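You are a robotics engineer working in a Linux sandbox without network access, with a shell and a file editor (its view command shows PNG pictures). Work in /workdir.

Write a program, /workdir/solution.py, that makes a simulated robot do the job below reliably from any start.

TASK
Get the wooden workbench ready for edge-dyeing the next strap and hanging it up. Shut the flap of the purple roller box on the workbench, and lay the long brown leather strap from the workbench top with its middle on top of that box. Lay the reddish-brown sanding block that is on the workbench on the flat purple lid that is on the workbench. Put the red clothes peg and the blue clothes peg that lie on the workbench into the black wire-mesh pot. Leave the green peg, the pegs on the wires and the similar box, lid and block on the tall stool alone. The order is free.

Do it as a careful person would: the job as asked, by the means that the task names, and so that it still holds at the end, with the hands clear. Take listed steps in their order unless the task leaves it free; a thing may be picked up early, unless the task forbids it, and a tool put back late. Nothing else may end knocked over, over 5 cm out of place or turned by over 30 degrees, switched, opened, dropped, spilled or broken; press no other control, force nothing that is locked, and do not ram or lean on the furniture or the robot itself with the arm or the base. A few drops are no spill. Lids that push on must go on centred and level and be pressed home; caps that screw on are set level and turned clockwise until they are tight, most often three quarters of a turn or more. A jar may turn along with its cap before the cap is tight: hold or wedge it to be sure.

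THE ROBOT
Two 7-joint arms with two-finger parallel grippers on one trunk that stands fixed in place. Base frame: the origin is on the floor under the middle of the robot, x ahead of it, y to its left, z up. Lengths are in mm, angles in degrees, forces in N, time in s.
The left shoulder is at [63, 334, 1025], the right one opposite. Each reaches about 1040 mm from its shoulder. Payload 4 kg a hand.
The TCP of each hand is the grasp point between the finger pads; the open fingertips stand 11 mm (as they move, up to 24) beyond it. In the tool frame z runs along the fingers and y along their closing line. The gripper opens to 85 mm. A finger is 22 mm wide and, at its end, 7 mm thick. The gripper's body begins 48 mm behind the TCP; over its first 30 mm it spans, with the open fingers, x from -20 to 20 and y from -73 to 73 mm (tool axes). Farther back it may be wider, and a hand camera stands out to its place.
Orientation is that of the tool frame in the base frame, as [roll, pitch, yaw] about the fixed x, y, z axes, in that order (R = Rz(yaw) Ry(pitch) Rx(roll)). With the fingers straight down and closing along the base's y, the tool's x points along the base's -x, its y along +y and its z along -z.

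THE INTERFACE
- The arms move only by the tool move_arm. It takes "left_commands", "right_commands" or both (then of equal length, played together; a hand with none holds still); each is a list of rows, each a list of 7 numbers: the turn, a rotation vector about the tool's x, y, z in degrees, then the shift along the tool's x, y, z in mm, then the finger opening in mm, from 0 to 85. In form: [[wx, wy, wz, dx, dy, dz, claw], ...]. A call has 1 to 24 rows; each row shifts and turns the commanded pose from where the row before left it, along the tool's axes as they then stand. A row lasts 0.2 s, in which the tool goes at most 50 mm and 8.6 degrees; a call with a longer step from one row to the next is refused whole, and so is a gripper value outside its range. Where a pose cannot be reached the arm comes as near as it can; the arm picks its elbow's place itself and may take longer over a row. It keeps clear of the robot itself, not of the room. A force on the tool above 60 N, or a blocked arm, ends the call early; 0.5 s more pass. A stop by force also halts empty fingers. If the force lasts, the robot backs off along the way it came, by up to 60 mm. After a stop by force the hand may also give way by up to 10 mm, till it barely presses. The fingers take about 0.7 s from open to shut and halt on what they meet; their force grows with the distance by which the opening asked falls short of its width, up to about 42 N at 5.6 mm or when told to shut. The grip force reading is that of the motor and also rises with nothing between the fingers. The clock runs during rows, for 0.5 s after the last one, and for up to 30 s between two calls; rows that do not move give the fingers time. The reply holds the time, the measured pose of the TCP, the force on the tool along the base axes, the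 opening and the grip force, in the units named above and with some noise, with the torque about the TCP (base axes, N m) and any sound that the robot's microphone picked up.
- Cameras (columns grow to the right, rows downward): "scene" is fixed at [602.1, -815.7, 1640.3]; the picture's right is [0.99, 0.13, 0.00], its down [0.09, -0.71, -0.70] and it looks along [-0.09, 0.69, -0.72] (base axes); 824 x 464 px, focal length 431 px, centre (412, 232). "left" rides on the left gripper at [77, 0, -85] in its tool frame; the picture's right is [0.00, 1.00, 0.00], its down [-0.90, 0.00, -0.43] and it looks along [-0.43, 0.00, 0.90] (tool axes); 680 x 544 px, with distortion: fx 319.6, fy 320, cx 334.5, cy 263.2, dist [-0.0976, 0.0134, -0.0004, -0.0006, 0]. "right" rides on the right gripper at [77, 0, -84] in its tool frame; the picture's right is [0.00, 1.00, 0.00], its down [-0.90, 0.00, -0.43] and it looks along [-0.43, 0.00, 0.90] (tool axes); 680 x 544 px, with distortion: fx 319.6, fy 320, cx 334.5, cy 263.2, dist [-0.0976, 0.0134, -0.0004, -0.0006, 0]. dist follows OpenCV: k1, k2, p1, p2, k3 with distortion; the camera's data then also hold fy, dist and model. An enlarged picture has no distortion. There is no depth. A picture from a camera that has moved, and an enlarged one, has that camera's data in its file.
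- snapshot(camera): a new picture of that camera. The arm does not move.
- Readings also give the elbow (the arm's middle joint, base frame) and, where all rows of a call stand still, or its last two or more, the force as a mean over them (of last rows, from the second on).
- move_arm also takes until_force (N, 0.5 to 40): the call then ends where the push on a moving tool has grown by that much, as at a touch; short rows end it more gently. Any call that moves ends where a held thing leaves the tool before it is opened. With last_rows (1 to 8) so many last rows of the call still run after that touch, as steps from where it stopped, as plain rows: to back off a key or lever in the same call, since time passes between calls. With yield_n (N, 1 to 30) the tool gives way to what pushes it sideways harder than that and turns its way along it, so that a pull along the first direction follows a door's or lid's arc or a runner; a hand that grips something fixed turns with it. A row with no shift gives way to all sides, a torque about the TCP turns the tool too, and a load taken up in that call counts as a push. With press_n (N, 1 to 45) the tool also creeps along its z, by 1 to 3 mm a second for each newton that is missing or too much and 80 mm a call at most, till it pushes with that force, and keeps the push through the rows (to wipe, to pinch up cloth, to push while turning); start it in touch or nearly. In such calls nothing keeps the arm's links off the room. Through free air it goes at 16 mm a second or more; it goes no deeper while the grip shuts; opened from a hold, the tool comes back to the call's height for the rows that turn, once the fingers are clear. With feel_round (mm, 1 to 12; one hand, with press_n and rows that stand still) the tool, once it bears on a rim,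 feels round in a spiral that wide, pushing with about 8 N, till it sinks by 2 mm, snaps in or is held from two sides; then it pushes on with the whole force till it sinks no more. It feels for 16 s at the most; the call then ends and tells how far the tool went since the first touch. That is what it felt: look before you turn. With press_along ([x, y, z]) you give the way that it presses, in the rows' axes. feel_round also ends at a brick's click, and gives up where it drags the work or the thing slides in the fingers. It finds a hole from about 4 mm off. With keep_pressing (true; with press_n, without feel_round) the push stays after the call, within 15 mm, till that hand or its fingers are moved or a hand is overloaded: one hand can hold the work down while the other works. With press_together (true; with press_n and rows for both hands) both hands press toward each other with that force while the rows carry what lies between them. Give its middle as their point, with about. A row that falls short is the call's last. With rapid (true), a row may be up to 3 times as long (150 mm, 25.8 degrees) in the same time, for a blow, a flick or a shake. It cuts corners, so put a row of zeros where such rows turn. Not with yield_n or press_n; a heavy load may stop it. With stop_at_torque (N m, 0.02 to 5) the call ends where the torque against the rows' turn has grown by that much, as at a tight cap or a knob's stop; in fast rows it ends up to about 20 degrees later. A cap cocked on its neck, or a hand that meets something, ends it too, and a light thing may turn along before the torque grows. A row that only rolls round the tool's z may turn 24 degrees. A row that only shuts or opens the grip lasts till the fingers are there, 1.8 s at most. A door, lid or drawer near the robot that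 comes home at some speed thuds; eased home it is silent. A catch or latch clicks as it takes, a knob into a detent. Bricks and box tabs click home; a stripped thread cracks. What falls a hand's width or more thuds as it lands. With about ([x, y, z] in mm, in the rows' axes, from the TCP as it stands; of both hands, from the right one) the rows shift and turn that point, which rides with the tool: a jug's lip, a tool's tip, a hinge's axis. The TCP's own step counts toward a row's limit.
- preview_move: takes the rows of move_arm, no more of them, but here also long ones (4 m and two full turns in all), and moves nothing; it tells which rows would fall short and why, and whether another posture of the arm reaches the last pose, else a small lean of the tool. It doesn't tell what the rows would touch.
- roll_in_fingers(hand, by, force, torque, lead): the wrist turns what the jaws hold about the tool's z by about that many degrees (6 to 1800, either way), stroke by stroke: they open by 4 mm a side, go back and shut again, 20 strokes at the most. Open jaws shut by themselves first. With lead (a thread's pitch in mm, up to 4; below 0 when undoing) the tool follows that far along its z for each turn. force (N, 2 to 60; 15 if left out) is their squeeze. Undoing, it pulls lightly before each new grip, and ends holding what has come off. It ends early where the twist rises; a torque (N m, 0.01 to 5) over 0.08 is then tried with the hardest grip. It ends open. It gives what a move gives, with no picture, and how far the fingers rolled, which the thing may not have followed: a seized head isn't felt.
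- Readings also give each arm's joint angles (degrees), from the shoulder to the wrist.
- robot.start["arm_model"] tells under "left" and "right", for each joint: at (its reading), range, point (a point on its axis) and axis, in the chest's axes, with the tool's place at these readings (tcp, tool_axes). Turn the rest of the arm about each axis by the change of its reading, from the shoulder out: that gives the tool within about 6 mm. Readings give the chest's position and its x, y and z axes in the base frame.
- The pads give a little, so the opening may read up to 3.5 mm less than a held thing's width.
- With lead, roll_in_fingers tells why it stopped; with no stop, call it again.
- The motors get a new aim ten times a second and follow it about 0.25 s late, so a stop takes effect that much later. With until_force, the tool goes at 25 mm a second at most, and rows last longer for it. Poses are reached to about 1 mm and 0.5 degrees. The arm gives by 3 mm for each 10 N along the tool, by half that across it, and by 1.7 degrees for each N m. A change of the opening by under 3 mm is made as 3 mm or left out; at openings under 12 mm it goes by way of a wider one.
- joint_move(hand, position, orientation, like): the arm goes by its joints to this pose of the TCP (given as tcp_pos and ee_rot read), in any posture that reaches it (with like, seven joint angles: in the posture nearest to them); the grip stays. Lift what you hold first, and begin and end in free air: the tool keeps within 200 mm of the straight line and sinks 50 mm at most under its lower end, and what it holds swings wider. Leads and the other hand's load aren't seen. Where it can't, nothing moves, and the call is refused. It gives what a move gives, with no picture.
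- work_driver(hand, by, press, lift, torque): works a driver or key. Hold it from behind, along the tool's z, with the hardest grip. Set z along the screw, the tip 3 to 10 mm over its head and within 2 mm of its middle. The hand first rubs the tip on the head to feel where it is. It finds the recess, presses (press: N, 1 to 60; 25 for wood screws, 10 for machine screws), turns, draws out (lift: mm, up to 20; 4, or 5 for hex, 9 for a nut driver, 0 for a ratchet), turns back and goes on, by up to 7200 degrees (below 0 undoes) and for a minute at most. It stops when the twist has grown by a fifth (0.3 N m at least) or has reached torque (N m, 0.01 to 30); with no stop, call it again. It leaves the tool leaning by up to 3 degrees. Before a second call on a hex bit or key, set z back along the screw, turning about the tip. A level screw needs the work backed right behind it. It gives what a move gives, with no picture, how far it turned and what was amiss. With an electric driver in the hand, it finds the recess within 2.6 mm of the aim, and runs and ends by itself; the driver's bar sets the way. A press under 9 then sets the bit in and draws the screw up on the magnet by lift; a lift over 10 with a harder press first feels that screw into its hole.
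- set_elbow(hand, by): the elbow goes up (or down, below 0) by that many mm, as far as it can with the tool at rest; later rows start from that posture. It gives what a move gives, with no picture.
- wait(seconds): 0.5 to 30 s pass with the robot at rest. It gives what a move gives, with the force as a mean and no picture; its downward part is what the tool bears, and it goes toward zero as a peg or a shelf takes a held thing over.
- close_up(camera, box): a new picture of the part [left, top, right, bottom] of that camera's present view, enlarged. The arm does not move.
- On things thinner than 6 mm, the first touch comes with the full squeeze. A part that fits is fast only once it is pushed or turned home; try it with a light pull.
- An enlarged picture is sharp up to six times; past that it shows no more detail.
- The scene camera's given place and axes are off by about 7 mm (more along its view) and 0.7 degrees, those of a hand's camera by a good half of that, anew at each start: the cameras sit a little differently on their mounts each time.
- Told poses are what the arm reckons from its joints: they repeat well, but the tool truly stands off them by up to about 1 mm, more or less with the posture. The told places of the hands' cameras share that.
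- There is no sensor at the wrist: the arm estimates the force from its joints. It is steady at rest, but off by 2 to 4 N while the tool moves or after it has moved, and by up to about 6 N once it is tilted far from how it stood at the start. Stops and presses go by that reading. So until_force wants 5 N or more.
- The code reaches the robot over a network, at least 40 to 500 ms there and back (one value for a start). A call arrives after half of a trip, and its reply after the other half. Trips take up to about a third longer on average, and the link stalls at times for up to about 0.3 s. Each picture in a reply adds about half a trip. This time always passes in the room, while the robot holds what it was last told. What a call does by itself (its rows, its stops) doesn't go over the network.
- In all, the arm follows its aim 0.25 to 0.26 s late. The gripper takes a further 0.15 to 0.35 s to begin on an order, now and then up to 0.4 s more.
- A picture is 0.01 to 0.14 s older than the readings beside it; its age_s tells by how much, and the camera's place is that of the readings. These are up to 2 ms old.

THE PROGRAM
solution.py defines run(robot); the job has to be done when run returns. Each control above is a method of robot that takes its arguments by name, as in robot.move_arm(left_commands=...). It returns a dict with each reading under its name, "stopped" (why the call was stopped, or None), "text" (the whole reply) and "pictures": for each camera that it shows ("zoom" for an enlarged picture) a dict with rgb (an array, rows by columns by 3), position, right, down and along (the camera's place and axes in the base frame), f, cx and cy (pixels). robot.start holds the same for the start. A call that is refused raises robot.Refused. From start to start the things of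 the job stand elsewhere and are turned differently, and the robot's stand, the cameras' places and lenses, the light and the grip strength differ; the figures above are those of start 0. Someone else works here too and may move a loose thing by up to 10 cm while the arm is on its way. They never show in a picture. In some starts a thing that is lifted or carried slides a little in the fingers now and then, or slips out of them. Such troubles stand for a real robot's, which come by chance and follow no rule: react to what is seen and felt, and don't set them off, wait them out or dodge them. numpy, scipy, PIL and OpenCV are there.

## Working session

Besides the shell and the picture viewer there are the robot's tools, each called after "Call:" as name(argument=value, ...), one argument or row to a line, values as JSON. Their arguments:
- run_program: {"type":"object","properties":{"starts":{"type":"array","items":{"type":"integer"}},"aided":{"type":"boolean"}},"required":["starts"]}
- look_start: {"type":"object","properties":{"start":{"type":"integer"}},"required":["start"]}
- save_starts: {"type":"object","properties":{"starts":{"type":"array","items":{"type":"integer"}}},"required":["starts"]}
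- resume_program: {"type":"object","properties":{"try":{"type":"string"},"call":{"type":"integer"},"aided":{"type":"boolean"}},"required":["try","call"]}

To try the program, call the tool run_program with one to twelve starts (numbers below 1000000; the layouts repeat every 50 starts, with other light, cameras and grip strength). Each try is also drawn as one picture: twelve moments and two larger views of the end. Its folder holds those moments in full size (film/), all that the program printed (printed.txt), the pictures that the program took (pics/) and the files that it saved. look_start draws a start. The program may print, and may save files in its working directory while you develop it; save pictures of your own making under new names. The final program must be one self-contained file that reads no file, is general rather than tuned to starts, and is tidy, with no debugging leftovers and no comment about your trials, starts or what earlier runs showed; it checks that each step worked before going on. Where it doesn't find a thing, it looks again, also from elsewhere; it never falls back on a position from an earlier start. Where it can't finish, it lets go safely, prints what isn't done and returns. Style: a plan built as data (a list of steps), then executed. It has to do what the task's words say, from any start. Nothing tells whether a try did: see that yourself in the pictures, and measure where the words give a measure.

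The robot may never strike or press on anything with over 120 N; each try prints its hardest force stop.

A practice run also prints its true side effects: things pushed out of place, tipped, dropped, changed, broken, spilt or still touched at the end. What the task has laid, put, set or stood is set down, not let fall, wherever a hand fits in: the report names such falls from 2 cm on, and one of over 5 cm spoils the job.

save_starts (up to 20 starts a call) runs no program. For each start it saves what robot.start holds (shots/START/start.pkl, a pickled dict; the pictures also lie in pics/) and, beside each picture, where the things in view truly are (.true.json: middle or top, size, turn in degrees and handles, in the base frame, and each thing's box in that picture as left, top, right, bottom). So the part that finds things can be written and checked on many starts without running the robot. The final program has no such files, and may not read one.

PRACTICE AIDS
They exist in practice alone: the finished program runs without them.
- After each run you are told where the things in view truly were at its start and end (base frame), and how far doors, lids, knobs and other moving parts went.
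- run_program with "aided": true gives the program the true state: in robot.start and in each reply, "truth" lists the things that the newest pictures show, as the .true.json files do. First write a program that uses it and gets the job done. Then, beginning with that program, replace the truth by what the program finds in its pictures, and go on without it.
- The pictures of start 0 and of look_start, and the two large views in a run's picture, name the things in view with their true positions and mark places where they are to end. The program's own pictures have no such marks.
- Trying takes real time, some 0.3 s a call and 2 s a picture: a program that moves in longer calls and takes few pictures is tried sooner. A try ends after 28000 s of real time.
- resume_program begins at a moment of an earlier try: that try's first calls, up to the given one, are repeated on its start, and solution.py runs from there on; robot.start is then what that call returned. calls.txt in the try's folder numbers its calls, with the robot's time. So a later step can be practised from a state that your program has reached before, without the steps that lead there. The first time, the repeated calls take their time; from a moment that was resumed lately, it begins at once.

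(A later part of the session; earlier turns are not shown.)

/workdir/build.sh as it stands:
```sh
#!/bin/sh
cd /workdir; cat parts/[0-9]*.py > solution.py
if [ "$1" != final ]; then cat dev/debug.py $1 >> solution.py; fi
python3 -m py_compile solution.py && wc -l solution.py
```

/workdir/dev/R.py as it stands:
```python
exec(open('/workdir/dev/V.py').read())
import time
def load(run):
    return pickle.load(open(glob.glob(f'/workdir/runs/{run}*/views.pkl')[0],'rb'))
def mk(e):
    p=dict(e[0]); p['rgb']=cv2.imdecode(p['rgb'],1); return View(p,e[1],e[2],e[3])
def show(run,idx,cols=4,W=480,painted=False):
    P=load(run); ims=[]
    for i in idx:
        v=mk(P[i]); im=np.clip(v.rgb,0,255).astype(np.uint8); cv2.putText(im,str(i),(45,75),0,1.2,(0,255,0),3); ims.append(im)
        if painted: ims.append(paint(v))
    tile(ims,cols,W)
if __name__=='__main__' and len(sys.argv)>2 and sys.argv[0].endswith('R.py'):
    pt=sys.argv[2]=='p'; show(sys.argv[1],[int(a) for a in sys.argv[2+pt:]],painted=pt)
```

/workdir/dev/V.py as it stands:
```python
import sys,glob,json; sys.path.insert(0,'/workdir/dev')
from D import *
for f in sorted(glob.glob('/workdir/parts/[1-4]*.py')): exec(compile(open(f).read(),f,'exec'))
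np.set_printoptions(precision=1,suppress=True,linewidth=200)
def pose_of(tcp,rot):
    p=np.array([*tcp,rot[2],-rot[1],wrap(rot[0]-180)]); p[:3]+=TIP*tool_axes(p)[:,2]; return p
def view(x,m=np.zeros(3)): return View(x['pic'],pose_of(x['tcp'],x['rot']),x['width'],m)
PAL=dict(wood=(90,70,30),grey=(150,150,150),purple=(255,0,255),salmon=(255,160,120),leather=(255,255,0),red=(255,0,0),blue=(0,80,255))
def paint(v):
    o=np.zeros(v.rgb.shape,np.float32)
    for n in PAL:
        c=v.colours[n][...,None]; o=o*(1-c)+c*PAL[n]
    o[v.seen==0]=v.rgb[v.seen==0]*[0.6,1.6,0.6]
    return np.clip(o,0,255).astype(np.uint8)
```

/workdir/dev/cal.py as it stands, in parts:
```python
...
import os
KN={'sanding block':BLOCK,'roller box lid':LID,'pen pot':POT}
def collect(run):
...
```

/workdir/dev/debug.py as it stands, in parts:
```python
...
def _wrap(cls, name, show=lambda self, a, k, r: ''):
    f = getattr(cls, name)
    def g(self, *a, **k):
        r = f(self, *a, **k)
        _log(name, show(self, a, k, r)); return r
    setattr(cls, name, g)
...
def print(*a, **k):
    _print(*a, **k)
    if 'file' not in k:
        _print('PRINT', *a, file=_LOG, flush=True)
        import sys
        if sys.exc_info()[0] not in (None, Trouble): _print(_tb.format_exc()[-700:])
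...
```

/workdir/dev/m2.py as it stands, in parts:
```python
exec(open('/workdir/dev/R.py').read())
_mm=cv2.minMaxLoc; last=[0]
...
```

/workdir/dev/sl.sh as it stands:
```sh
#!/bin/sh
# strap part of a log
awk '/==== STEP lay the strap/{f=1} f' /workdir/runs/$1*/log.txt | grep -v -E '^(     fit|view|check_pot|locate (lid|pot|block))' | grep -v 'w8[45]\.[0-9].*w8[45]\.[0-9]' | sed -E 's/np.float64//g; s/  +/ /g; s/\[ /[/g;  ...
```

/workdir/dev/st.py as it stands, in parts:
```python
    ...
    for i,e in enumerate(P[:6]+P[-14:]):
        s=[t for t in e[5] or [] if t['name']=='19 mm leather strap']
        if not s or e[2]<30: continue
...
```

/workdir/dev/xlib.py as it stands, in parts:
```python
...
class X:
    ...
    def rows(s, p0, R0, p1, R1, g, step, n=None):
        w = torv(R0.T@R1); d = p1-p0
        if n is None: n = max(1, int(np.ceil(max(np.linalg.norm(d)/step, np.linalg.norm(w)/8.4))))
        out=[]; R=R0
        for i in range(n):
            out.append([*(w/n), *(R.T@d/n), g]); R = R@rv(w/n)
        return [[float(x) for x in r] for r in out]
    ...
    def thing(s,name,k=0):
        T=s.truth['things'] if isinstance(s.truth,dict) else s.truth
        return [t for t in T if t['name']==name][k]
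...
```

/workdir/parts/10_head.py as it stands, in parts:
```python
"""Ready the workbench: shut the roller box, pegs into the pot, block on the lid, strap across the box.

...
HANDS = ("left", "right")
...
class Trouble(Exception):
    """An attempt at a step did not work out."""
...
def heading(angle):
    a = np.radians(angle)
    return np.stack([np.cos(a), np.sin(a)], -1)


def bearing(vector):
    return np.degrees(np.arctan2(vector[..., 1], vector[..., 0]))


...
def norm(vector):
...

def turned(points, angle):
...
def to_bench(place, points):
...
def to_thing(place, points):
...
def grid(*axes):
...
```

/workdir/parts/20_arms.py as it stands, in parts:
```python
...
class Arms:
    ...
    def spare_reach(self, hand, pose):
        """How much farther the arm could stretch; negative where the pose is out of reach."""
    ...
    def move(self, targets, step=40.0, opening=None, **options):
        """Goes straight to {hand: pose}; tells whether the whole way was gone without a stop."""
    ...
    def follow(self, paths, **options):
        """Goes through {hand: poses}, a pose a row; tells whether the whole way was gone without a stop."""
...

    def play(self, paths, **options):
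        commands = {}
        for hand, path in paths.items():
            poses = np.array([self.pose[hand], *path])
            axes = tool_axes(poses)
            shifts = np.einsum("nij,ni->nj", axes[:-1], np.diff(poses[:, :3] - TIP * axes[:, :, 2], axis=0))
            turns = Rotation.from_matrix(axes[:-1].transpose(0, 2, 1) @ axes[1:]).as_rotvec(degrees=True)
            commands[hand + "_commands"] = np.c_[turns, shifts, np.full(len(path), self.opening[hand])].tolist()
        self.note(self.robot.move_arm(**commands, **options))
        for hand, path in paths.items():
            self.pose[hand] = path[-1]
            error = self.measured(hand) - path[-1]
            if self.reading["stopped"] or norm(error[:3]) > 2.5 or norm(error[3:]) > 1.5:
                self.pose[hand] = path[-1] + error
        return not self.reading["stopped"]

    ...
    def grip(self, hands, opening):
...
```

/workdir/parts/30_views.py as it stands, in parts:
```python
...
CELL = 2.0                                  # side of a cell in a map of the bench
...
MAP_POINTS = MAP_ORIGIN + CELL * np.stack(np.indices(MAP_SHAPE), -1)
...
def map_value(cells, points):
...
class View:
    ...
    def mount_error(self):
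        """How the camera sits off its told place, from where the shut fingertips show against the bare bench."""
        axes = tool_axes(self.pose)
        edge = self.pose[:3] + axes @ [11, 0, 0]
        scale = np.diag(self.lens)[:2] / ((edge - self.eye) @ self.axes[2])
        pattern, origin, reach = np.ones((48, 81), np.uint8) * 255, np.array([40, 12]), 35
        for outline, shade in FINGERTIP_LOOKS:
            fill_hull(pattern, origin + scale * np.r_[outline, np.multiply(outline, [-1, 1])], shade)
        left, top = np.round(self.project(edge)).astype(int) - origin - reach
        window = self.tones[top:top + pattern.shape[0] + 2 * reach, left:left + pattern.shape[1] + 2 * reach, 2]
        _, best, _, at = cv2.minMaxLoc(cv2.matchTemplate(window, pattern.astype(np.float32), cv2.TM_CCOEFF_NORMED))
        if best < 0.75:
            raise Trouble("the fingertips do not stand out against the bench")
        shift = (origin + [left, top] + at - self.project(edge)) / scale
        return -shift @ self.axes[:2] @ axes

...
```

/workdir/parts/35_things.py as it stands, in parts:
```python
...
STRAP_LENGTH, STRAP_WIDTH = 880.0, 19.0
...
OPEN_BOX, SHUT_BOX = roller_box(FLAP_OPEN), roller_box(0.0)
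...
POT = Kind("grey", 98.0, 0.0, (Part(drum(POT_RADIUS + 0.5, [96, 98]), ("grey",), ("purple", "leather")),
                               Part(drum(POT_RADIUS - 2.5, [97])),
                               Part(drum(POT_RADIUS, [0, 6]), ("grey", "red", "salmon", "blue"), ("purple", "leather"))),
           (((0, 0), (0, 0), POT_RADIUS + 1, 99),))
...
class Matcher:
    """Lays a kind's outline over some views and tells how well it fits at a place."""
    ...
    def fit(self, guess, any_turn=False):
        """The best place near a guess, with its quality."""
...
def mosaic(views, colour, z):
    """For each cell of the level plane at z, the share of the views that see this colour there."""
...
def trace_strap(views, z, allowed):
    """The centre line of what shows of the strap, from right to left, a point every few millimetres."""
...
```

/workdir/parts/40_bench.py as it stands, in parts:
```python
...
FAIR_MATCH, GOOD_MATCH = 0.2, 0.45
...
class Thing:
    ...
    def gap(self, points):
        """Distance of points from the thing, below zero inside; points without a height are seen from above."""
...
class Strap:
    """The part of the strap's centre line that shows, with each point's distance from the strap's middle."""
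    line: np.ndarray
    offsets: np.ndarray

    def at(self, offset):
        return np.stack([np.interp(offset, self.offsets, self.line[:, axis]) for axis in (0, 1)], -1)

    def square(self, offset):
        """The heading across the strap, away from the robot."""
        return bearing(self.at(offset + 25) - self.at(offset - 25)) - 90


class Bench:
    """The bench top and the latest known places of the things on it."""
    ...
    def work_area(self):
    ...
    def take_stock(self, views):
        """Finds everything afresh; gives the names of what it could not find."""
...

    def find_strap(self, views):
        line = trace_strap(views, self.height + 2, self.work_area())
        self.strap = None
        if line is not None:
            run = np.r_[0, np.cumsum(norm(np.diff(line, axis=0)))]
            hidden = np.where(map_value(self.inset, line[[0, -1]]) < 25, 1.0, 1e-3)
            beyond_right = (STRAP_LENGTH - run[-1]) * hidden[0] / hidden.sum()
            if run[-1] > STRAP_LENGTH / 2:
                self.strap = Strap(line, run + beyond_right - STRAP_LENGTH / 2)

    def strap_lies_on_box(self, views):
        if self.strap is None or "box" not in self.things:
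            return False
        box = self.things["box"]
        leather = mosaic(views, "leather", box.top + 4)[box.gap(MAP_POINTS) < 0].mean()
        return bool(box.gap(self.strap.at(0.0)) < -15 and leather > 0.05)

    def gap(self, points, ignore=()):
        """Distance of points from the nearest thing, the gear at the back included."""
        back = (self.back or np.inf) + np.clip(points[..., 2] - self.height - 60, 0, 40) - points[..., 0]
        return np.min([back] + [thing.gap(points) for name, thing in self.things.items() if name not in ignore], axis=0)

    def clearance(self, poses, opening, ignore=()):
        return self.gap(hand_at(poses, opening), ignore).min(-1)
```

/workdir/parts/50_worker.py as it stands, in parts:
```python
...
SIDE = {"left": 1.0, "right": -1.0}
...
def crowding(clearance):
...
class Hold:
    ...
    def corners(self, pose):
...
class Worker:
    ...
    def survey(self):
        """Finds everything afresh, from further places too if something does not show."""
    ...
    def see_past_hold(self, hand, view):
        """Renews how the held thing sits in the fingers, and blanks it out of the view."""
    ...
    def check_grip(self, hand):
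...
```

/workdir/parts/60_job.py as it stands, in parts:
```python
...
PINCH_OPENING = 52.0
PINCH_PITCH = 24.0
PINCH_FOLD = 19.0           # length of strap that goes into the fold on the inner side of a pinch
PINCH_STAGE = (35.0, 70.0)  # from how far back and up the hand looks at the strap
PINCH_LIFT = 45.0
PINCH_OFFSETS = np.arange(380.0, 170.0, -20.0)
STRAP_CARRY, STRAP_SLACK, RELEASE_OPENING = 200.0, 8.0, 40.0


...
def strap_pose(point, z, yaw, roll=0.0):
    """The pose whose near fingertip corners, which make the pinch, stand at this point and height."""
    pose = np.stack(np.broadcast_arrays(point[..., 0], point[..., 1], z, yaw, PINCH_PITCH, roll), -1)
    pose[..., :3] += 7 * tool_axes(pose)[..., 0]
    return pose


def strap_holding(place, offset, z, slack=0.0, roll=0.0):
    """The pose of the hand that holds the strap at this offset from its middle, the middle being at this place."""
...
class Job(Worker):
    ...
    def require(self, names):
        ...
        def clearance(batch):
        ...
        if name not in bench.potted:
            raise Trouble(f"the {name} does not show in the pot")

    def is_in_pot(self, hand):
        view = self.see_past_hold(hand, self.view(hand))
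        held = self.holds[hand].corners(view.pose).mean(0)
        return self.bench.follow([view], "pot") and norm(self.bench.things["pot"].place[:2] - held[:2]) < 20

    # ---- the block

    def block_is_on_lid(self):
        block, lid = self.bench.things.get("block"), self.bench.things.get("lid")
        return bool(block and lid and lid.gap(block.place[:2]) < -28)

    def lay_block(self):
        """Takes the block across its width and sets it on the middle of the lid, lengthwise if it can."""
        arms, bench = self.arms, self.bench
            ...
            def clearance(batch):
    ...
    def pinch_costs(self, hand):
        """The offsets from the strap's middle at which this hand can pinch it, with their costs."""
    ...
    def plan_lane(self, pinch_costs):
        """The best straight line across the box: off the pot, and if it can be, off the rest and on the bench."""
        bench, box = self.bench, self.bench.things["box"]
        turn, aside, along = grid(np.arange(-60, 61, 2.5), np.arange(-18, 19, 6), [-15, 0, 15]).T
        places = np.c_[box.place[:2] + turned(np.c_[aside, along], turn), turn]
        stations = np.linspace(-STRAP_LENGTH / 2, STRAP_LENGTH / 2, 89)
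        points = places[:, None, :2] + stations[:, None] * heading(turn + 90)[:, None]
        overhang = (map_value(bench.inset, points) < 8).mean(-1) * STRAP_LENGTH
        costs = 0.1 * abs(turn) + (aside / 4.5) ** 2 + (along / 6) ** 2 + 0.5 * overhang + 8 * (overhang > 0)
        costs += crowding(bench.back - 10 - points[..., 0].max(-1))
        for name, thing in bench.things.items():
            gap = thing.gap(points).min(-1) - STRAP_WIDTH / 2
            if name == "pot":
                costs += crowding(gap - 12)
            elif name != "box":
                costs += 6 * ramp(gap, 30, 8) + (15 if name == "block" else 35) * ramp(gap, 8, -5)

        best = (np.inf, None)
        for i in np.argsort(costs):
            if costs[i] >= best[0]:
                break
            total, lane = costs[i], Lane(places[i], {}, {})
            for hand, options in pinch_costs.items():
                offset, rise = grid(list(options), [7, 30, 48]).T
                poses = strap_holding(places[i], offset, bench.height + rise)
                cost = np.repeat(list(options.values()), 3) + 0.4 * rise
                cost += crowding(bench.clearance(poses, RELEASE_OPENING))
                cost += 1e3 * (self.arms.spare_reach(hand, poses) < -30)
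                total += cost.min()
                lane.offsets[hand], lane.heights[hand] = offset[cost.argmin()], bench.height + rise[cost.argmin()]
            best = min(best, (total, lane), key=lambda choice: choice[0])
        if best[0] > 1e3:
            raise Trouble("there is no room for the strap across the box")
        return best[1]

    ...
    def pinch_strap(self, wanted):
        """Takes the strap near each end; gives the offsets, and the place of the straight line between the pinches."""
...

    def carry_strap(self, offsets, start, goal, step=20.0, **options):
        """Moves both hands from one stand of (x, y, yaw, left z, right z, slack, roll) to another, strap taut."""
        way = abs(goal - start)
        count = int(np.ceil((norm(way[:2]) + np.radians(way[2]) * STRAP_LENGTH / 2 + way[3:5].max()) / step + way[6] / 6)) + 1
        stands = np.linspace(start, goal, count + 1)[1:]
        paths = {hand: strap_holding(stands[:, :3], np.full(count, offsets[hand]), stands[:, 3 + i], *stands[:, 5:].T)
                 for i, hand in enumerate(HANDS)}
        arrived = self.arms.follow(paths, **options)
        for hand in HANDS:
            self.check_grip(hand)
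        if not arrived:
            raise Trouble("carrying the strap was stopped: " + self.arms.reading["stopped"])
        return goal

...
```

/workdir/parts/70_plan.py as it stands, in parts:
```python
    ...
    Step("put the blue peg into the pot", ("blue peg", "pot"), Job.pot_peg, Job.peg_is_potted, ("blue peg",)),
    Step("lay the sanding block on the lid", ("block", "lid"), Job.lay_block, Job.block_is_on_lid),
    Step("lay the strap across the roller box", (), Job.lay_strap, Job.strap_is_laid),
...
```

```bash
cd /workdir; cat > dev/sub.py <<'EOF'
def sub(f,a,b):
    f='/workdir/parts/'+f if '/' not in f else f
    s=open(f).read(); assert s.count(a)==1,(f,a,s.count(a)); open(f,'w').write(s.replace(a,b))
def cut(f,a,b,new):
    f='/workdir/parts/'+f if '/' not in f else f
    s=open(f).read(); assert s.count(a)==1,(f,a,s.count(a)); i=s.index(a); j=s.index(b,i) if b else len(s); open(f,'w').write(s[:i]+new+s[j:])
EOF
python3 - <<'EOF'
exec(open('/workdir/dev/sub.py').read())
sub('30_views.py','if best < 0.75:','if best < 0.65:')
f='20_arms.py'
sub(f,'''    def play(self, paths, **options):
        commands = {}''','''    def play(self, paths, give=2.5, **options):
        """One call of rows. A hand that ends more than `give` off its last pose counts as standing where it is."""
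        commands = {}''')
sub(f,'norm(error[:3]) > 2.5 or norm(error[3:]) > 1.5:','norm(error[:3]) > give or norm(error[3:]) > 0.6 * give:')
f='40_bench.py'
sub(f,'''    offsets: np.ndarray

''','''    offsets: np.ndarray
    doubt: float            # how far off the middle may be

''')
cut(f,'    def find_strap(self, views):','    def gap(self, points, ignore=()):','''    def find_strap(self, views):
        """Traces the strap. What does not show of it is taken to hang over the edge that one of its ends comes to."""
        line = trace_strap(views, self.height + 2, self.work_area())
        self.strap = None
        if line is not None:
            run = np.r_[0, np.cumsum(norm(np.diff(line, axis=0)))]
            unseen = STRAP_LENGTH - run[-1]
            right_hangs, left_hangs = map_value(self.inset, line[[0, -1]]) < 25
            doubt = unseen / 2 * (right_hangs == left_hangs)
            if unseen < STRAP_LENGTH / 2:
                self.strap = Strap(line, run + (doubt or unseen * right_hangs) - STRAP_LENGTH / 2, doubt)

    def strap_lies_on_box(self, views):
        """Whether leather shows well within the rim of the box's top, where the strap's ends put its middle."""
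        if self.strap is None or "box" not in self.things:
            return False
        box, place = self.things["box"], np.append(self.strap.at(0.0), self.strap.square(0.0))
        leather = to_thing(place, MAP_POINTS[mosaic(views, "leather", box.top + 6) > 0.45])
        across = leather[(abs(leather) < [35, 25]).all(-1), 0]
        if len(across) * CELL ** 2 < 15 * STRAP_WIDTH:
            return False
        gaps = box.gap(to_bench(place, grid([np.median(across)], [0, -self.strap.doubt, self.strap.doubt])))
        return bool(gaps[0] < -15 and gaps.max() < 0)

''')
f='60_job.py'
cut(f,'    def is_in_pot(self, hand):','    # ---- the block','''    def is_in_pot(self, hand):
        """Whether the pot's outline shows round the held peg. Deep in the hand's shadow it shows but faintly."""
        view = self.see_past_hold(hand, self.view(hand))
        held = self.holds[hand].corners(view.pose).mean(0)[:2]
        place, quality = Matcher(POT, [view], self.bench.height).fit(np.append(held, 0.0))
        return quality > FAIR_MATCH / 2 and norm(place[:2] - held) < 20

''')
sub(f,'PINCH_PITCH = 24.0\n','PINCH_PITCH = ((520.0, 760.0), (6.0, 24.0))     # the fingers lean more, the farther from the robot they are\n')
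sub(f,'''STRAP_CARRY, STRAP_SLACK, RELEASE_OPENING = 200.0, 8.0, 40.0
''','''STRAP_CARRY = 200.0
STRAP_STRETCH = 5.0         # how far the taut strap is stretched on its way down, to keep it straight
RELEASE_OPENING = 40.0
RELEASE_SWEEP = 30.0        # how far the open fingers stroke each fold out toward its end
''')
sub(f,'''    pose = np.stack(np.broadcast_arrays(point[..., 0], point[..., 1], z, yaw, PINCH_PITCH, roll), -1)
''','''    pitch = np.interp(point[..., 0], *PINCH_PITCH)
    pose = np.stack(np.broadcast_arrays(point[..., 0], point[..., 1], z, yaw, pitch, roll), -1)
''')
sub(f,'''        turn, aside, along = grid(np.arange(-60, 61, 2.5), np.arange(-18, 19, 6), [-15, 0, 15]).T
        places = np.c_[box.place[:2] + turned(np.c_[aside, along], turn), turn]
''','''        turn, aside = grid(np.arange(-60, 61, 2.5), np.arange(-18, 19, 6)).T
        places = np.c_[box.place[:2] + aside[:, None] * heading(turn), turn]
''')
sub(f,'(aside / 4.5) ** 2 + (along / 6) ** 2 + 0.5','(aside / 3.5) ** 2 + 0.5')
sub(f,'''                poses = strap_holding(places[i], offset, bench.height + rise)
                cost = np.repeat(list(options.values()), 3) + 0.4 * rise
                cost += crowding(bench.clearance(poses, RELEASE_OPENING))
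                cost += 1e3 * (self.arms.spare_reach(hand, poses) < -30)
''','''                way = np.array([strap_holding(places[i], offset, bench.height + rise, slack)
                                for slack in (0, -2 * RELEASE_SWEEP)])
                cost = np.repeat(list(options.values()), 3) + 0.4 * rise
                cost += crowding(bench.clearance(way, RELEASE_OPENING).min(0))
                cost += 1e3 * (self.arms.spare_reach(hand, way).min(0) < -30)
''')
cut(f,'    def carry_strap(self','','''    def draw_apart(self, by, **options):
        """Moves each hand this far away from the other; tells whether they went the whole way."""
        poses = self.arms.pose
        shift = np.r_[by * heading(bearing(poses["left"] - poses["right"])), 0, 0, 0, 0]
        return self.arms.move({hand: poses[hand] + SIDE[hand] * shift for hand in HANDS}, **options)

    def pull_taut(self, offsets):
        """Draws the hands apart until the strap pulls back; gives the slack that they then stand at."""
        never_taut = self.draw_apart(32.0, step=2.0, until_force=6.0)
        for hand in HANDS:
            self.check_grip(hand)
        if never_taut:
            raise Trouble("the strap does not come taut")
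        span = norm((self.arms.pose["left"] - self.arms.pose["right"])[:2])
        return offsets["left"] - offsets["right"] - 2 * PINCH_FOLD - span

    def carry_strap(self, offsets, start, goal, step=20.0, **options):
        """Moves both hands from one stand of (x, y, yaw, left z, right z, slack, roll) to another."""
        way = abs(goal - start)
        length = norm(way[:2]) + np.radians(way[2]) * STRAP_LENGTH / 2 + way[3:5].max()
        count = int(np.ceil(length / step + way[6] / 6)) + 1
        stands = np.linspace(start, goal, count + 1)[1:]
        paths = {hand: strap_holding(stands[:, :3], np.full(count, offsets[hand]), stands[:, 3 + i], *stands[:, 5:].T)
                 for i, hand in enumerate(HANDS)}
        arrived = self.arms.follow(paths, give=8.0, **options)
        for hand in HANDS:
            self.check_grip(hand)
        if not arrived:
            raise Trouble("carrying the strap was stopped: " + self.arms.reading["stopped"])
        return goal

    def lay_strap(self):
        """Lifts the strap near both ends, carries it over the box and lowers it across, drawn taut."""
        arms, bench = self.arms, self.bench
        self.survey()
        self.require(["strap", "box"])
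        if bench.things["box"].kind is not SHUT_BOX:
            raise Trouble("the flap is still open")
        lane = self.plan_lane({hand: self.pinch_costs(hand) for hand in HANDS})
        offsets, place = self.pinch_strap(lane.offsets)
        slack = self.pull_taut(offsets)
        low, high = bench.height + PINCH_LIFT, bench.height + STRAP_CARRY
        stand = self.carry_strap(offsets, np.r_[place, low, low, slack, 0], np.r_[place, high, high, slack, 0])
        lane = self.plan_lane({hand: {offsets[hand]: 0.0} for hand in HANDS})
        for _ in range(3):
            stand = self.carry_strap(offsets, stand, np.r_[lane.place, high, high, slack, 14])
            views = [self.view(hand) for hand in HANDS]
            before = {name: thing.place for name, thing in bench.things.items()}
            for name in before:
                bench.follow(views, name, least_seen=0.7)
            if all(norm((bench.things[name].place - was)[:2]) < 12 for name, was in before.items()):
                break
            lane = self.plan_lane({hand: {offsets[hand]: 0.0} for hand in HANDS})
        stand = self.carry_strap(offsets, stand, np.r_[lane.place, high - 50, high - 50, slack + 6, 0])
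        stand[5] = slack = self.pull_taut(offsets) - STRAP_STRETCH
        heights = [lane.heights[hand] for hand in HANDS]
        self.carry_strap(offsets, stand, np.r_[lane.place, heights, slack + 2, 0], step=5.0, until_force=15.0)
        arms.grip(HANDS, RELEASE_OPENING / 2)
        self.holds = {}
        self.draw_apart(RELEASE_SWEEP, step=5.0, opening=RELEASE_OPENING, until_force=self.GUARD)
        self.survey()
''')
EOF
cat > dev/s3.py <<'EOF'
# surveys of the runs against the truth
exec(open('/workdir/dev/R.py').read())
AL={'lid':'roller box lid','box':'roller box','block':'sanding block','pot':'pen pot'}
def groups(P):
    G=[i for i,e in enumerate(P[:-5]) if e[4]=='left' and norm(e[1]-[560,330,1070,0,20,0])<8 and norm(P[i+2][1]-[660,170,1070,0,22,0])<8]
    return G
if __name__=='__main__':
  for pre in sys.argv[1:]:
   for f in sorted(glob.glob(f'/workdir/runs/{pre}*/views.pkl')):
    run=f.split('/')[-2]; P=pickle.load(open(f,'rb')); G=groups(P)
    V=[mk(e) for e in P[G[0]:G[0]+6]]; B=Bench(V,800.)
    for g in G[1:]:
        V=[mk(e) for e in P[g:g+6]]; miss=B.take_stock(V); T={t['name']:t for e in P[g:g+6] for t in e[5] or []}
        o=f'{run} {g} {miss} on box {B.strap_on_box}'
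        if B.strap and '19 mm leather strap' in T:
            t=T['19 mm leather strap']; o+=f" mid err {B.strap.at(0.)-t['centre'][:2]} len {np.ptp(B.strap.offsets):.0f} doubt {B.strap.doubt:.0f} true off {np.subtract(t['centre'],T['roller box']['centre'])[:2]}"
        o+=' worst %.0f'%max(norm(t.place[:2]-T[AL[n]]['centre'][:2]) for n,t in B.things.items() if AL.get(n) in T)
        print(o)
EOF
python3 dev/s3.py 014
```

```text
014_start0 8 [] on box False mid err [-9.6 -0.2] len 875 doubt 2 true off [197. 148.] worst 8
014_start0 35 ['red peg'] on box False mid err [-9.4 -0.1] len 875 doubt 2 true off [197. 148.] worst 11
014_start0 45 ['red peg'] on box False mid err [-21.5   1.3] len 880 doubt 0 true off [-22.  -1.] worst 8
014_start0 51 ['red peg'] on box False mid err [-20.9   1.3] len 877 doubt 2 true off [-22.  -1.] worst 8
014_start0 58 ['red peg'] on box False mid err [-21.    1.1] len 877 doubt 2 true off [-22.  -1.] worst 8
014_start0 64 ['red peg'] on box False mid err [-21.7   1.7] len 879 doubt 1 true off [-22.  -1.] worst 8
014_start0 76 ['red peg'] on box False mid err [-13.2  -1.3] len 873 doubt 3 true off [-9. 84.] worst 11
014_start13 10 [] on box False mid err [-6.3 -2.1] len 871 doubt 5 true off [201. 300.] worst 6
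014_start13 36 [] on box False mid err [-6.1 -2.1] len 871 doubt 5 true off [201. 300.] worst 7
014_start13 46 [] on box True mid err [-13.    0.2] len 839 doubt 0 true off [ 2. 27.] worst 7
014_start8 8 [] on box False mid err [-9.9  0. ] len 871 doubt 5 true off [ 79. -56.] worst 4
014_start8 34 [] on box False mid err [-9.7  0. ] len 871 doubt 5 true off [ 79. -56.] worst 5
014_start8 65 [] on box False mid err [-9.5  0. ] len 871 doubt 5 true off [ 79. -56.] worst 6
014_start8 75 [] on box True mid err [ 4.4 -1.1] len 858 doubt 11 true off [-13.  27.] worst 5
014_start9 8 [] on box False mid err [-9.3 -1.1] len 877 doubt 1 true off [246. 142.] worst 6
014_start9 35 [] on box False mid err [-5.5 -2. ] len 879 doubt 1 true off [250. 140.] worst 5
014_start9 45 [] on box True mid err [-12.   -4.9] len 868 doubt 0 true off [12.  4.] worst 5
```

```bash
cd /workdir; cat >> dev/debug.py <<'EOF'
_wrap(Job, 'pull_taut', lambda s, a, k, r: f'{r:.1f}')
_wrap(Job, 'is_in_pot', lambda s, a, k, r: f'{r}')
EOF
./build.sh; ls runs/014_start0
```

```text
1531 solution.py
calls.txt
film
film.png
log.txt
pics
printed.txt
solution.py
views.pkl
```

Call:
run_program(
  starts=[0,3,5,12],
  aided=true,
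)

```text
start 0: the program ran to its end; ended at 874 s after 430 calls; force stops 0; side effects: none; picture: runs/015_start0/film.png
truly, at the start (base frame, mm): sanding block middle [716.0, 500.0, 808.0], turned 73.0 degrees; roller box lid middle [682.0, 200.0, 810.0], turned -177.0 degrees; clothes peg middle [690.0, -179.0, 806.0], turned -44.0 degrees; pen pot middle [643.0, -476.0, 849.0], turned 48.0 degrees; clothes peg middle [690.0, -299.0, 806.0], turned -45.0 degrees; roller box flap middle [604.0, -126.0, 858.0], turned to 115.0 degrees (shut 0.0, open 115.0); 19 mm leather strap middle [786.0, 85.0, 801.0], its own corners [[770.0, -71.0, 801.0], [804.0, -355.0, 801.0], [804.0, 525.0, 801.0], [785.0, 525.0, 801.0]], 100% lying open; roller box middle [589.0, -63.0, 816.0], turned 110.0 degrees; dye roller middle [580.0, -42.0, 821.0], turned to -0.0 degrees (shut 0.0, open 360.0)
truly, at the end (base frame, mm): sanding block middle [685.0, 196.0, 828.0], turned 6.0 degrees; roller box lid middle [682.0, 200.0, 810.0], turned -177.0 degrees; clothes peg middle [635.0, -479.0, 815.0], turned 19.0 degrees; pen pot middle [644.0, -476.0, 849.0], turned 48.0 degrees; clothes peg middle [655.0, -475.0, 810.0], turned -33.0 degrees; roller box flap middle [591.0, -88.0, 831.0], turned to -0.0 degrees (shut 0.0, open 115.0); 19 mm leather strap middle [574.0, -46.0, 810.0], its own corners [[551.0, -196.0, 809.0], [579.0, -480.0, 801.0], [610.0, 384.0, 801.0], [591.0, 385.0, 801.0]], 100% lying open; roller box middle [589.0, -63.0, 816.0], turned 110.0 degrees; peg jaw middle [639.0, -481.0, 818.0], turned to -0.0 degrees (shut 0.0, open 27.0); peg jaw middle [660.0, -475.0, 810.0], turned to -0.0 degrees (shut 0.0, open 27.0)
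truly, parts that move: roller box flap turns from 0 (shut) to 115 (open) degrees: 115 at the start, -0 to 115 on the way, -0 at the end; dye roller turns from 0 (shut) to 360 (open) degrees: -0 at the start, -1.4 to 73.5 on the way, 73.5 at the end; peg jaw turns from 0 (shut) to 27 (open) degrees: -0 at the start, -0 to -0 on the way, -0 at the end; peg jaw turns from 0 (shut) to 27 (open) degrees: -0 at the start, -0 to -0 on the way, -0 at the end; desk fan vanes turns from 0 (shut) to 180 (open) degrees: 0 at the start, 0 to 0 on the way, 0 at the end; peg jaw turns from 0 (shut) to 27 (open) degrees: -0 at the start, -0 to -0 on the way, -0 at the end; buckle prong turns from 0 (shut) to 170 (open) degrees: -0 at the start, -0 to -0 on the way, -0 at the end; peg jaw turns from 0 (shut) to 27 (open) degrees: -0 at the start, -0 to -0 on the way, -0 at the end
lay the strap across the roller box: the strap is not where it was
lay the strap across the roller box: the strap is not where it was
lay the strap across the roller box: the strap is not where it was
all steps are done

start 3: the program ran to its end; ended at 291 s after 168 calls; force stops 0; side effects: none; picture: runs/015_start3/film.png
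truly, at the start (base frame, mm): sanding block middle [525.0, 492.0, 808.0], turned -54.0 degrees; roller box lid middle [543.0, 324.0, 810.0], turned -11.0 degrees; clothes peg middle [690.0, -129.0, 806.0], turned -44.0 degrees; pen pot middle [513.0, -308.0, 849.0], turned 51.0 degrees; clothes peg middle [690.0, -249.0, 806.0], turned -44.0 degrees; roller box flap middle [551.0, 82.0, 858.0], turned to 115.0 degrees (shut 0.0, open 115.0); 19 mm leather strap middle [786.0, 135.0, 801.0], its own corners [[770.0, -21.0, 801.0], [804.0, -305.0, 801.0], [804.0, 575.0, 801.0], [785.0, 575.0, 801.0]], 100% lying open; roller box middle [555.0, 17.0, 816.0], turned -79.0 degrees; dye roller middle [560.0, -5.0, 821.0], turned to -0.0 degrees (shut 0.0, open 360.0)
truly, at the end (base frame, mm): sanding block middle [544.0, 326.0, 828.0], turned -9.0 degrees; roller box lid middle [543.0, 324.0, 810.0], turned -11.0 degrees; clothes peg middle [515.0, -309.0, 823.0], turned -145.0 degrees; pen pot middle [513.0, -308.0, 849.0], turned 51.0 degrees; clothes peg middle [511.0, -307.0, 810.0], turned -143.0 degrees; roller box flap middle [559.0, 42.0, 831.0], turned to -0.0 degrees (shut 0.0, open 115.0); 19 mm leather strap middle [553.0, 11.0, 815.0], its own corners [[564.0, -137.0, 802.0], [643.0, -411.0, 801.0], [497.0, 426.0, 801.0], [479.0, 422.0, 801.0]], 100% lying open; roller box middle [556.0, 17.0, 816.0], turned -80.0 degrees; peg jaw middle [520.0, -312.0, 823.0], turned to -0.0 degrees (shut 0.0, open 27.0); peg jaw middle [516.0, -308.0, 810.0], turned to -0.0 degrees (shut 0.0, open 27.0)
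truly, parts that move: roller box flap turns from 0 (shut) to 115 (open) degrees: 115 at the start, -0 to 115 on the way, -0 at the end; dye roller turns from 0 (shut) to 360 (open) degrees: -0 at the start, -6.5 to 3.4 on the way, -6.5 at the end; peg jaw turns from 0 (shut) to 27 (open) degrees: -0 at the start, -0 to -0 on the way, -0 at the end; peg jaw turns from 0 (shut) to 27 (open) degrees: -0 at the start, -0 to -0 on the way, -0 at the end; buckle prong turns from 0 (shut) to 170 (open) degrees: -0 at the start, -0 to -0 on the way, -0 at the end; peg jaw turns from 0 (shut) to 27 (open) degrees: -0 at the start, -0 to -0 on the way, -0 at the end; desk fan speed dial turns from 0 (shut) to 120 (open) degrees: 0 at the start, 0 to 0 on the way, 0 at the end; peg jaw turns from 0 (shut) to 27 (open) degrees: -0 at the start, -0 to -0 on the way, -0 at the end
all steps are done

start 5: the program ran to its end; ended at 904 s after 604 calls; force stops 0; side effects: bench strap on the floor; picture: runs/015_start5/film.png
truly, at the start (base frame, mm): sanding block middle [521.0, 353.0, 808.0], turned -96.0 degrees; roller box lid middle [595.0, 154.0, 810.0], turned 164.0 degrees; clothes peg middle [690.0, -179.0, 806.0], turned -43.0 degrees; pen pot middle [532.0, -224.0, 849.0], turned -82.0 degrees; clothes peg middle [690.0, -299.0, 806.0], turned -44.0 degrees; roller box flap middle [587.0, -130.0, 858.0], turned to 115.0 degrees (shut 0.0, open 115.0); 19 mm leather strap middle [786.0, 85.0, 801.0], its own corners [[770.0, -71.0, 801.0], [804.0, -355.0, 801.0], [804.0, 525.0, 801.0], [785.0, 525.0, 801.0]], 100% lying open; roller box middle [542.0, -83.0, 816.0], turned 141.0 degrees; dye roller middle [524.0, -69.0, 821.0], turned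 to -0.0 degrees (shut 0.0, open 360.0); peg jaw middle [695.0, -180.0, 806.0], turned to -0.0 degrees (shut 0.0, open 27.0); peg jaw middle [695.0, -300.0, 806.0], turned to -0.0 degrees (shut 0.0, open 27.0)
truly, at the end (base frame, mm): sanding block middle [596.0, 159.0, 828.0], turned 162.0 degrees; roller box lid middle [595.0, 154.0, 810.0], turned 164.0 degrees; clothes peg middle [544.0, -222.0, 818.0], turned -169.0 degrees; pen pot middle [532.0, -224.0, 849.0], turned -82.0 degrees; clothes peg middle [528.0, -227.0, 810.0], turned -172.0 degrees; roller box flap middle [556.0, -104.0, 831.0], turned to -0.0 degrees (shut 0.0, open 115.0); 19 mm leather strap middle [367.0, -209.0, 17.0], its own corners [[330.0, -276.0, 0.0], [93.0, -158.0, 74.0], [555.0, -137.0, 19.0], [554.0, -139.0, 0.0]], 55% lying open; roller box middle [542.0, -83.0, 816.0], turned 141.0 degrees; peg jaw middle [533.0, -227.0, 810.0], turned to -0.0 degrees (shut 0.0, open 27.0); peg jaw middle [543.0, -224.0, 813.0], turned to -0.0 degrees (shut 0.0, open 27.0)
truly, parts that move: roller box flap turns from 0 (shut) to 115 (open) degrees: 115 at the start, -0 to 115 on the way, -0 at the end; dye roller turns from 0 (shut) to 360 (open) degrees: -0 at the start, -1.9 to 0.1 on the way, -1.9 at the end; peg jaw turns from 0 (shut) to 27 (open) degrees: -0 at the start, -0 to -0 on the way, -0 at the end; peg jaw turns from 0 (shut) to 27 (open) degrees: -0 at the start, -0 to -0 on the way, -0 at the end; desk fan vanes turns from 0 (shut) to 180 (open) degrees: 0 at the start, 0 to 0 on the way, 0 at the end; peg jaw turns from 0 (shut) to 27 (open) degrees: -0 at the start, -0 to -0 on the way, -0 at the end; buckle prong turns from 0 (shut) to 170 (open) degrees: -0 at the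 start, -0 to -0 on the way, -0 at the end; desk fan speed dial turns from 0 (shut) to 120 (open) degrees: 0 at the start, 0 to 0 on the way, 0 at the end
lay the strap across the roller box: not found: strap
lay the strap across the roller box: not found: strap
lay the strap across the roller box: not found: strap
lay the strap across the roller box: not found: strap
lay the strap across the roller box: not found: strap
lay the strap across the roller box: not found: strap
lay the strap across the roller box: not found: strap
lay the strap across the roller box: not found: strap
lay the strap across the roller box: not found: strap
lay the strap across the roller box: not found: strap
lay the strap across the roller box: not found: strap
not done: lay the strap across the roller box

start 12: the program ran to its end; ended at 1219 s after 625 calls; force stops 0; side effects: bench strap on the floor; picture: runs/015_start12/film.png
truly, at the start (base frame, mm): sanding block middle [694.0, 359.0, 808.0], turned 40.0 degrees; roller box lid middle [551.0, 206.0, 810.0], turned -161.0 degrees; clothes peg middle [690.0, -229.0, 806.0], turned -43.0 degrees; pen pot middle [517.0, -334.0, 849.0], turned 114.0 degrees; clothes peg middle [690.0, -349.0, 806.0], turned -44.0 degrees; roller box flap middle [509.0, -108.0, 858.0], turned to 115.0 degrees (shut 0.0, open 115.0); 19 mm leather strap middle [786.0, 35.0, 801.0], its own corners [[770.0, -121.0, 801.0], [804.0, -405.0, 801.0], [804.0, 475.0, 801.0], [785.0, 475.0, 801.0]], 100% lying open; roller box middle [561.0, -146.0, 816.0], turned -30.0 degrees; dye roller middle [581.0, -156.0, 821.0], turned to -0.0 degrees (shut 0.0, open 360.0); peg jaw middle [695.0, -230.0, 806.0], turned to -0.0 degrees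 (shut 0.0, open 27.0); peg jaw middle [695.0, -350.0, 806.0], turned to -0.0 degrees (shut 0.0, open 27.0)
truly, at the end (base frame, mm): sanding block middle [560.0, 208.0, 828.0], turned 20.0 degrees; roller box lid middle [551.0, 206.0, 810.0], turned -161.0 degrees; clothes peg middle [512.0, -338.0, 823.0], turned 3.0 degrees; pen pot middle [517.0, -334.0, 849.0], turned 114.0 degrees; clothes peg middle [516.0, -334.0, 810.0], turned 4.0 degrees; roller box flap middle [544.0, -127.0, 831.0], turned to -0.0 degrees (shut 0.0, open 115.0); 19 mm leather strap middle [344.0, -418.0, 10.0], its own corners [[349.0, -320.0, 19.0], [69.0, -330.0, 0.0], [457.0, -619.0, 2.0], [456.0, -619.0, 21.0]], 42% lying open; roller box middle [561.0, -145.0, 816.0], turned -30.0 degrees; peg jaw middle [518.0, -339.0, 823.0], turned to -0.0 degrees (shut 0.0, open 27.0); peg jaw middle [521.0, -335.0, 810.0], turned to -0.0 degrees (shut 0.0, open 27.0)
truly, parts that move: roller box flap turns from 0 (shut) to 115 (open) degrees: 115 at the start, -0 to 115 on the way, -0 at the end; dye roller turns from 0 (shut) to 360 (open) degrees: -0 at the start, -1 to 1.4 on the way, 1.4 at the end; peg jaw turns from 0 (shut) to 27 (open) degrees: -0 at the start, -0 to -0 on the way, -0 at the end; peg jaw turns from 0 (shut) to 27 (open) degrees: -0 at the start, -0 to -0 on the way, -0 at the end; peg jaw turns from 0 (shut) to 27 (open) degrees: -0 at the start, -0 to -0 on the way, -0 at the end; peg jaw turns from 0 (shut) to 27 (open) degrees: -0 at the start, -0 to -0 on the way, -0 at the end; desk fan speed dial turns from 0 (shut) to 120 (open) degrees: 0 at the start, 0 to 0 on the way, 0 at the end; peg jaw turns from 0 (shut) to 27 (open) degrees: -0 at the start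, -0 to -0 on the way, -0 at the end
lay the sanding block on the lid: the left hand does not hold the block
lay the strap across the roller box: not found: strap
lay the strap across the roller box: not found: strap
lay the strap across the roller box: not found: strap
lay the strap across the roller box: not found: strap
lay the strap across the roller box: not found: strap
lay the strap across the roller box: not found: strap
lay the strap across the roller box: not found: strap
lay the strap across the roller box: not found: strap
lay the strap across the roller box: not found: strap
lay the strap across the roller box: not found: strap
lay the strap across the roller box: not found: strap
not done: lay the strap across the roller box
```

```bash
cd /workdir; for s in 5 12; do echo "=== $s"; dev/sl.sh 015_start$s 190 | grep -E "^(plan_lane|take_stock|pull_taut|PRINT|pinch_pose|bare)" | head -14; done; echo; dev/sl.sh 015_start0 190 | grep -E "^(plan_lane|take_stock|pull_taut|PRINT|pinch_pose|bare)"; python3 dev/s3.py 015_start0
```

```text
=== 5
take_stock missing [] potted {'red peg', 'blue peg'} on box False strap [779 85  ] [794 -352  794 522  ] [-437 437]
plan_lane Lane(place=array([562.4, -78.5, 17]), offsets={'left': (380), 'right': (-380)}, heights={'left': (806), 'right': (806)})
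pinch_pose ('left', (380), 0) [803 465 804 -0 24  0  ] survey [795 464]
pinch_pose ('right', (-380), 19) [793 -275 804 3 24  0  ] survey [792 -294]
pull_taut -1.0
plan_lane Lane(place=array([562.4, -78.5, 17]), offsets={'left': (380), 'right': (-380)}, heights={'left': (806), 'right': (806)})
pull_taut -1.7
take_stock missing ['strap'] potted {'red peg', 'blue peg'} on box False strap none
take_stock missing ['strap'] potted {'red peg', 'blue peg'} on box False strap none
take_stock missing ['strap'] potted {'red peg', 'blue peg'} on box False strap none
take_stock missing ['strap'] potted {'red peg', 'blue peg'} on box False strap none
PRINT lay the strap across the roller box: not found: strap
take_stock missing ['strap'] potted {'red peg', 'blue peg'} on box False strap none
take_stock missing ['strap'] potted {'red peg', 'blue peg'} on box False strap none
=== 12
take_stock missing [] potted {'red peg', 'blue peg'} on box False strap [779 35  ] [795 -408 801 477] [-443 443]
plan_lane Lane(place=array([566.9, -147.9, 17]), offsets={'left': (380), 'right': (-380)}, heights={'left': (807), 'right': (807)})
pinch_pose ('left', (380), 0) [804  411 804 -1 24  0  ] survey [801 414]
pinch_pose ('right', (-380), 19) [798 -325 804 3 24  0  ] survey [793 -344]
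pull_taut 9.3
plan_lane Lane(place=array([566.9, -147.9, 17]), offsets={'left': (380), 'right': (-380)}, heights={'left': (807), 'right': (807)})
pull_taut 7.4
take_stock missing ['pot', 'strap'] potted {'red peg', 'blue peg'} on box False strap none
take_stock missing ['strap'] potted {'red peg', 'blue peg'} on box False strap none
take_stock missing ['pot', 'strap'] potted {'red peg', 'blue peg'} on box False strap none
take_stock missing ['strap'] potted {'red peg', 'blue peg'} on box False strap none
PRINT lay the strap across the roller box: not found: strap
take_stock missing ['strap'] potted {'red peg', 'blue peg'} on box False strap none
take_stock missing ['strap'] potted {'red peg', 'blue peg'} on box False strap none

take_stock missing [] potted {'blue peg', 'red peg'} on box False strap [776 83] [799 -354  793 522  ] [-438 438]
plan_lane Lane(place=array([582.8, -51.5, -2]), offsets={'left': (380), 'right': (-320)}, heights={'left': (807), 'right': (807)})
pinch_pose ('left', (380), 0) [801 467 804 -1 24  0  ] survey [794 463]
pinch_pose ('right', (-320), 19) [795 -229 804 3 24  0  ] survey [794 -235]
pull_taut -17.8
plan_lane Lane(place=array([582.8, -51.5, -2]), offsets={'left': (380), 'right': (-320)}, heights={'left': (807), 'right': (807)})
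pull_taut -19.6
take_stock missing [] potted {'blue peg', 'red peg'} on box False strap [579 50] [590 -306 591 408  ] [-358 358]
take_stock missing [] potted {'blue peg', 'red peg'} on box False strap [579 51] [590  -304 591 408  ] [-357  357.]
plan_lane Lane(place=array([577.9, -54.5, -2]), offsets={'left': (320), 'right': (-320)}, heights={'left': (807), 'right': (807)})
pinch_pose ('left', (320), 0) [598 369 803 -0 11 0  ] survey [592  371.]
PRINT lay the strap across the roller box: the strap is not where it was
bare_spot left [598 347 808 -0 11 0  ]
take_stock missing [] potted {'blue peg', 'red peg'} on box False strap [546 22] [581 -413 592 457] [-438 438]
take_stock missing [] potted {'blue peg', 'red peg'} on box False strap [546  21] [584 -413 593 457] [-438 438]
plan_lane Lane(place=array([578.5, -57.8, -2]), offsets={'left': (380), 'right': (-380)}, heights={'left': (807), 'right': (830)})
pinch_pose ('left', (380), 0) [599 395  803 -4 11 0  ] survey [593 398]
PRINT lay the strap across the roller box: the strap is not where it was
bare_spot left [597 372 808 -4 11 0  ]
take_stock missing [] potted {'blue peg', 'red peg'} on box False strap [520 6] [503 -434 598 440] [-441 441]
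take_stock missing [] potted {'blue peg', 'red peg'} on box False strap [520 7] [503 -432 598 440] [-440 440]
plan_lane Lane(place=array([583  , -51.5, -2]), offsets={'left': (380), 'right': (-380)}, heights={'left': (807), 'right': (830)})
pinch_pose ('left', (380), 0) [596 377 803 -10  11 0  ] survey [590 380]
pinch_pose ('right', (-380), 19) [503 -351 802 -3 6  0  ] survey [505 -372]
pull_taut 5.3
plan_lane Lane(place=array([583  , -51.5, -2]), offsets={'left': (380), 'right': (-380)}, heights={'left': (807), 'right': (830)})
pull_taut 2.9
take_stock missing [] potted {'blue peg', 'red peg'} on box False strap [551 19] [587 -371 602 411] [-395 395]
take_stock missing [] potted {'blue peg', 'red peg'} on box False strap [550 7] [589 -395 601 411] [-408 408]
plan_lane Lane(place=array([577.4, -56.7, -2]), offsets={'left': (360), 'right': (-320)}, heights={'left': (807), 'right': (807)})
pinch_pose ('left', (360), 0) [608 360 803 -5 12 0  ] survey [602 363]
pinch_pose ('right', (-320), 19) [567 -341 803 2 9 0  ] survey [567 -310]
pull_taut -59.4
plan_lane Lane(place=array([577.4, -56.7, -2]), offsets={'left': (360), 'right': (-320)}, heights={'left': (807), 'right': (807)})
pull_taut -60.7
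take_stock missing [] potted {'blue peg', 'red peg'} on box False strap [551 -26] [540 -413 586 357] [-387 387]
take_stock missing [] potted {'blue peg', 'red peg'} on box False strap [555 13] [549 -333 586 357] [-347 347]
plan_lane Lane(place=array([577.7, -58.3, -2]), offsets={'left': (300), 'right': (-300)}, heights={'left': (807), 'right': (807)})
pinch_pose ('left', (300), 0) [597 303 803 -3 11 0  ] survey [591 310]
PRINT lay the strap across the roller box: the strap is not where it was
bare_spot left [596 281 808 -3 11 0  ]
take_stock missing [] potted {'blue peg', 'red peg'} on box False strap [516 -19  ] [507  -458 563 417] [-439 439]
take_stock missing [] potted {'blue peg', 'red peg'} on box False strap [516 -18] [506 -458 563 418  ] [-439 439]
plan_lane Lane(place=array([582.8, -51.3, -2]), offsets={'left': (380), 'right': (-380)}, heights={'left': (807), 'right': (830)})
pinch_pose ('left', (380), 0) [567 354 803 -5 9  0  ] survey [561  358]
pinch_pose ('right', (-380), 19) [516 -378 802 -1 6  0  ] survey [508 -398]
pull_taut 3.7
plan_lane Lane(place=array([582.8, -51.3, -2]), offsets={'left': (380), 'right': (-380)}, heights={'left': (807), 'right': (830)})
pull_taut 3.2
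take_stock missing [] potted {'blue peg', 'red peg'} on box True strap [557 -47] [569 -482 594 385] [-435 435]
PRINT all steps are done
015_start0 8 [] on box False mid err [-9.7 -1.1] len 877 doubt 1 true off [197. 148.] worst 9
015_start0 35 [] on box False mid err [-9.9 -1.1] len 877 doubt 1 true off [197. 148.] worst 11
015_start0 45 [] on box False mid err [-1.5 76.3] len 716 doubt 82 true off [-8. 37.] worst 13
015_start0 51 [] on box False mid err [-1.3 78.4] len 712 doubt 84 true off [-8. 37.] worst 8
015_start0 59 [] on box False mid err [-17.9   0.2] len 876 doubt 2 true off [-25.  85.] worst 9
015_start0 65 [] on box False mid err [-18.    0.1] len 877 doubt 2 true off [-25.  85.] worst 8
015_start0 73 [] on box False mid err [-14.7   1.6] len 883 doubt -1 true off [-54.  68.] worst 11
015_start0 79 [] on box False mid err [-14.5   2.1] len 881 doubt -0 true off [-54.  68.] worst 11
015_start0 89 [] on box False mid err [-17.4  41.3] len 792 doubt 44 true off [-20.  41.] worst 8
015_start0 95 [] on box False mid err [-19.1  27.8] len 820 doubt 30 true off [-20.  41.] worst 8
015_start0 105 [] on box False mid err [-13.4  38.2] len 775 doubt 53 true off [-24.  -2.] worst 7
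015_start0 111 [] on box False mid err [-9.5 78.4] len 695 doubt 93 true off [-24.  -2.] worst 8
015_start0 119 [] on box False mid err [-9.3 -2. ] len 879 doubt 0 true off [-63.  46.] worst 9
015_start0 125 [] on box False mid err [-9.4 -1.9] len 879 doubt 0 true off [-63.  46.] worst 11
015_start0 135 [] on box True mid err [-16.7  -1.2] len 871 doubt 4 true off [-15.  17.] worst 7
```

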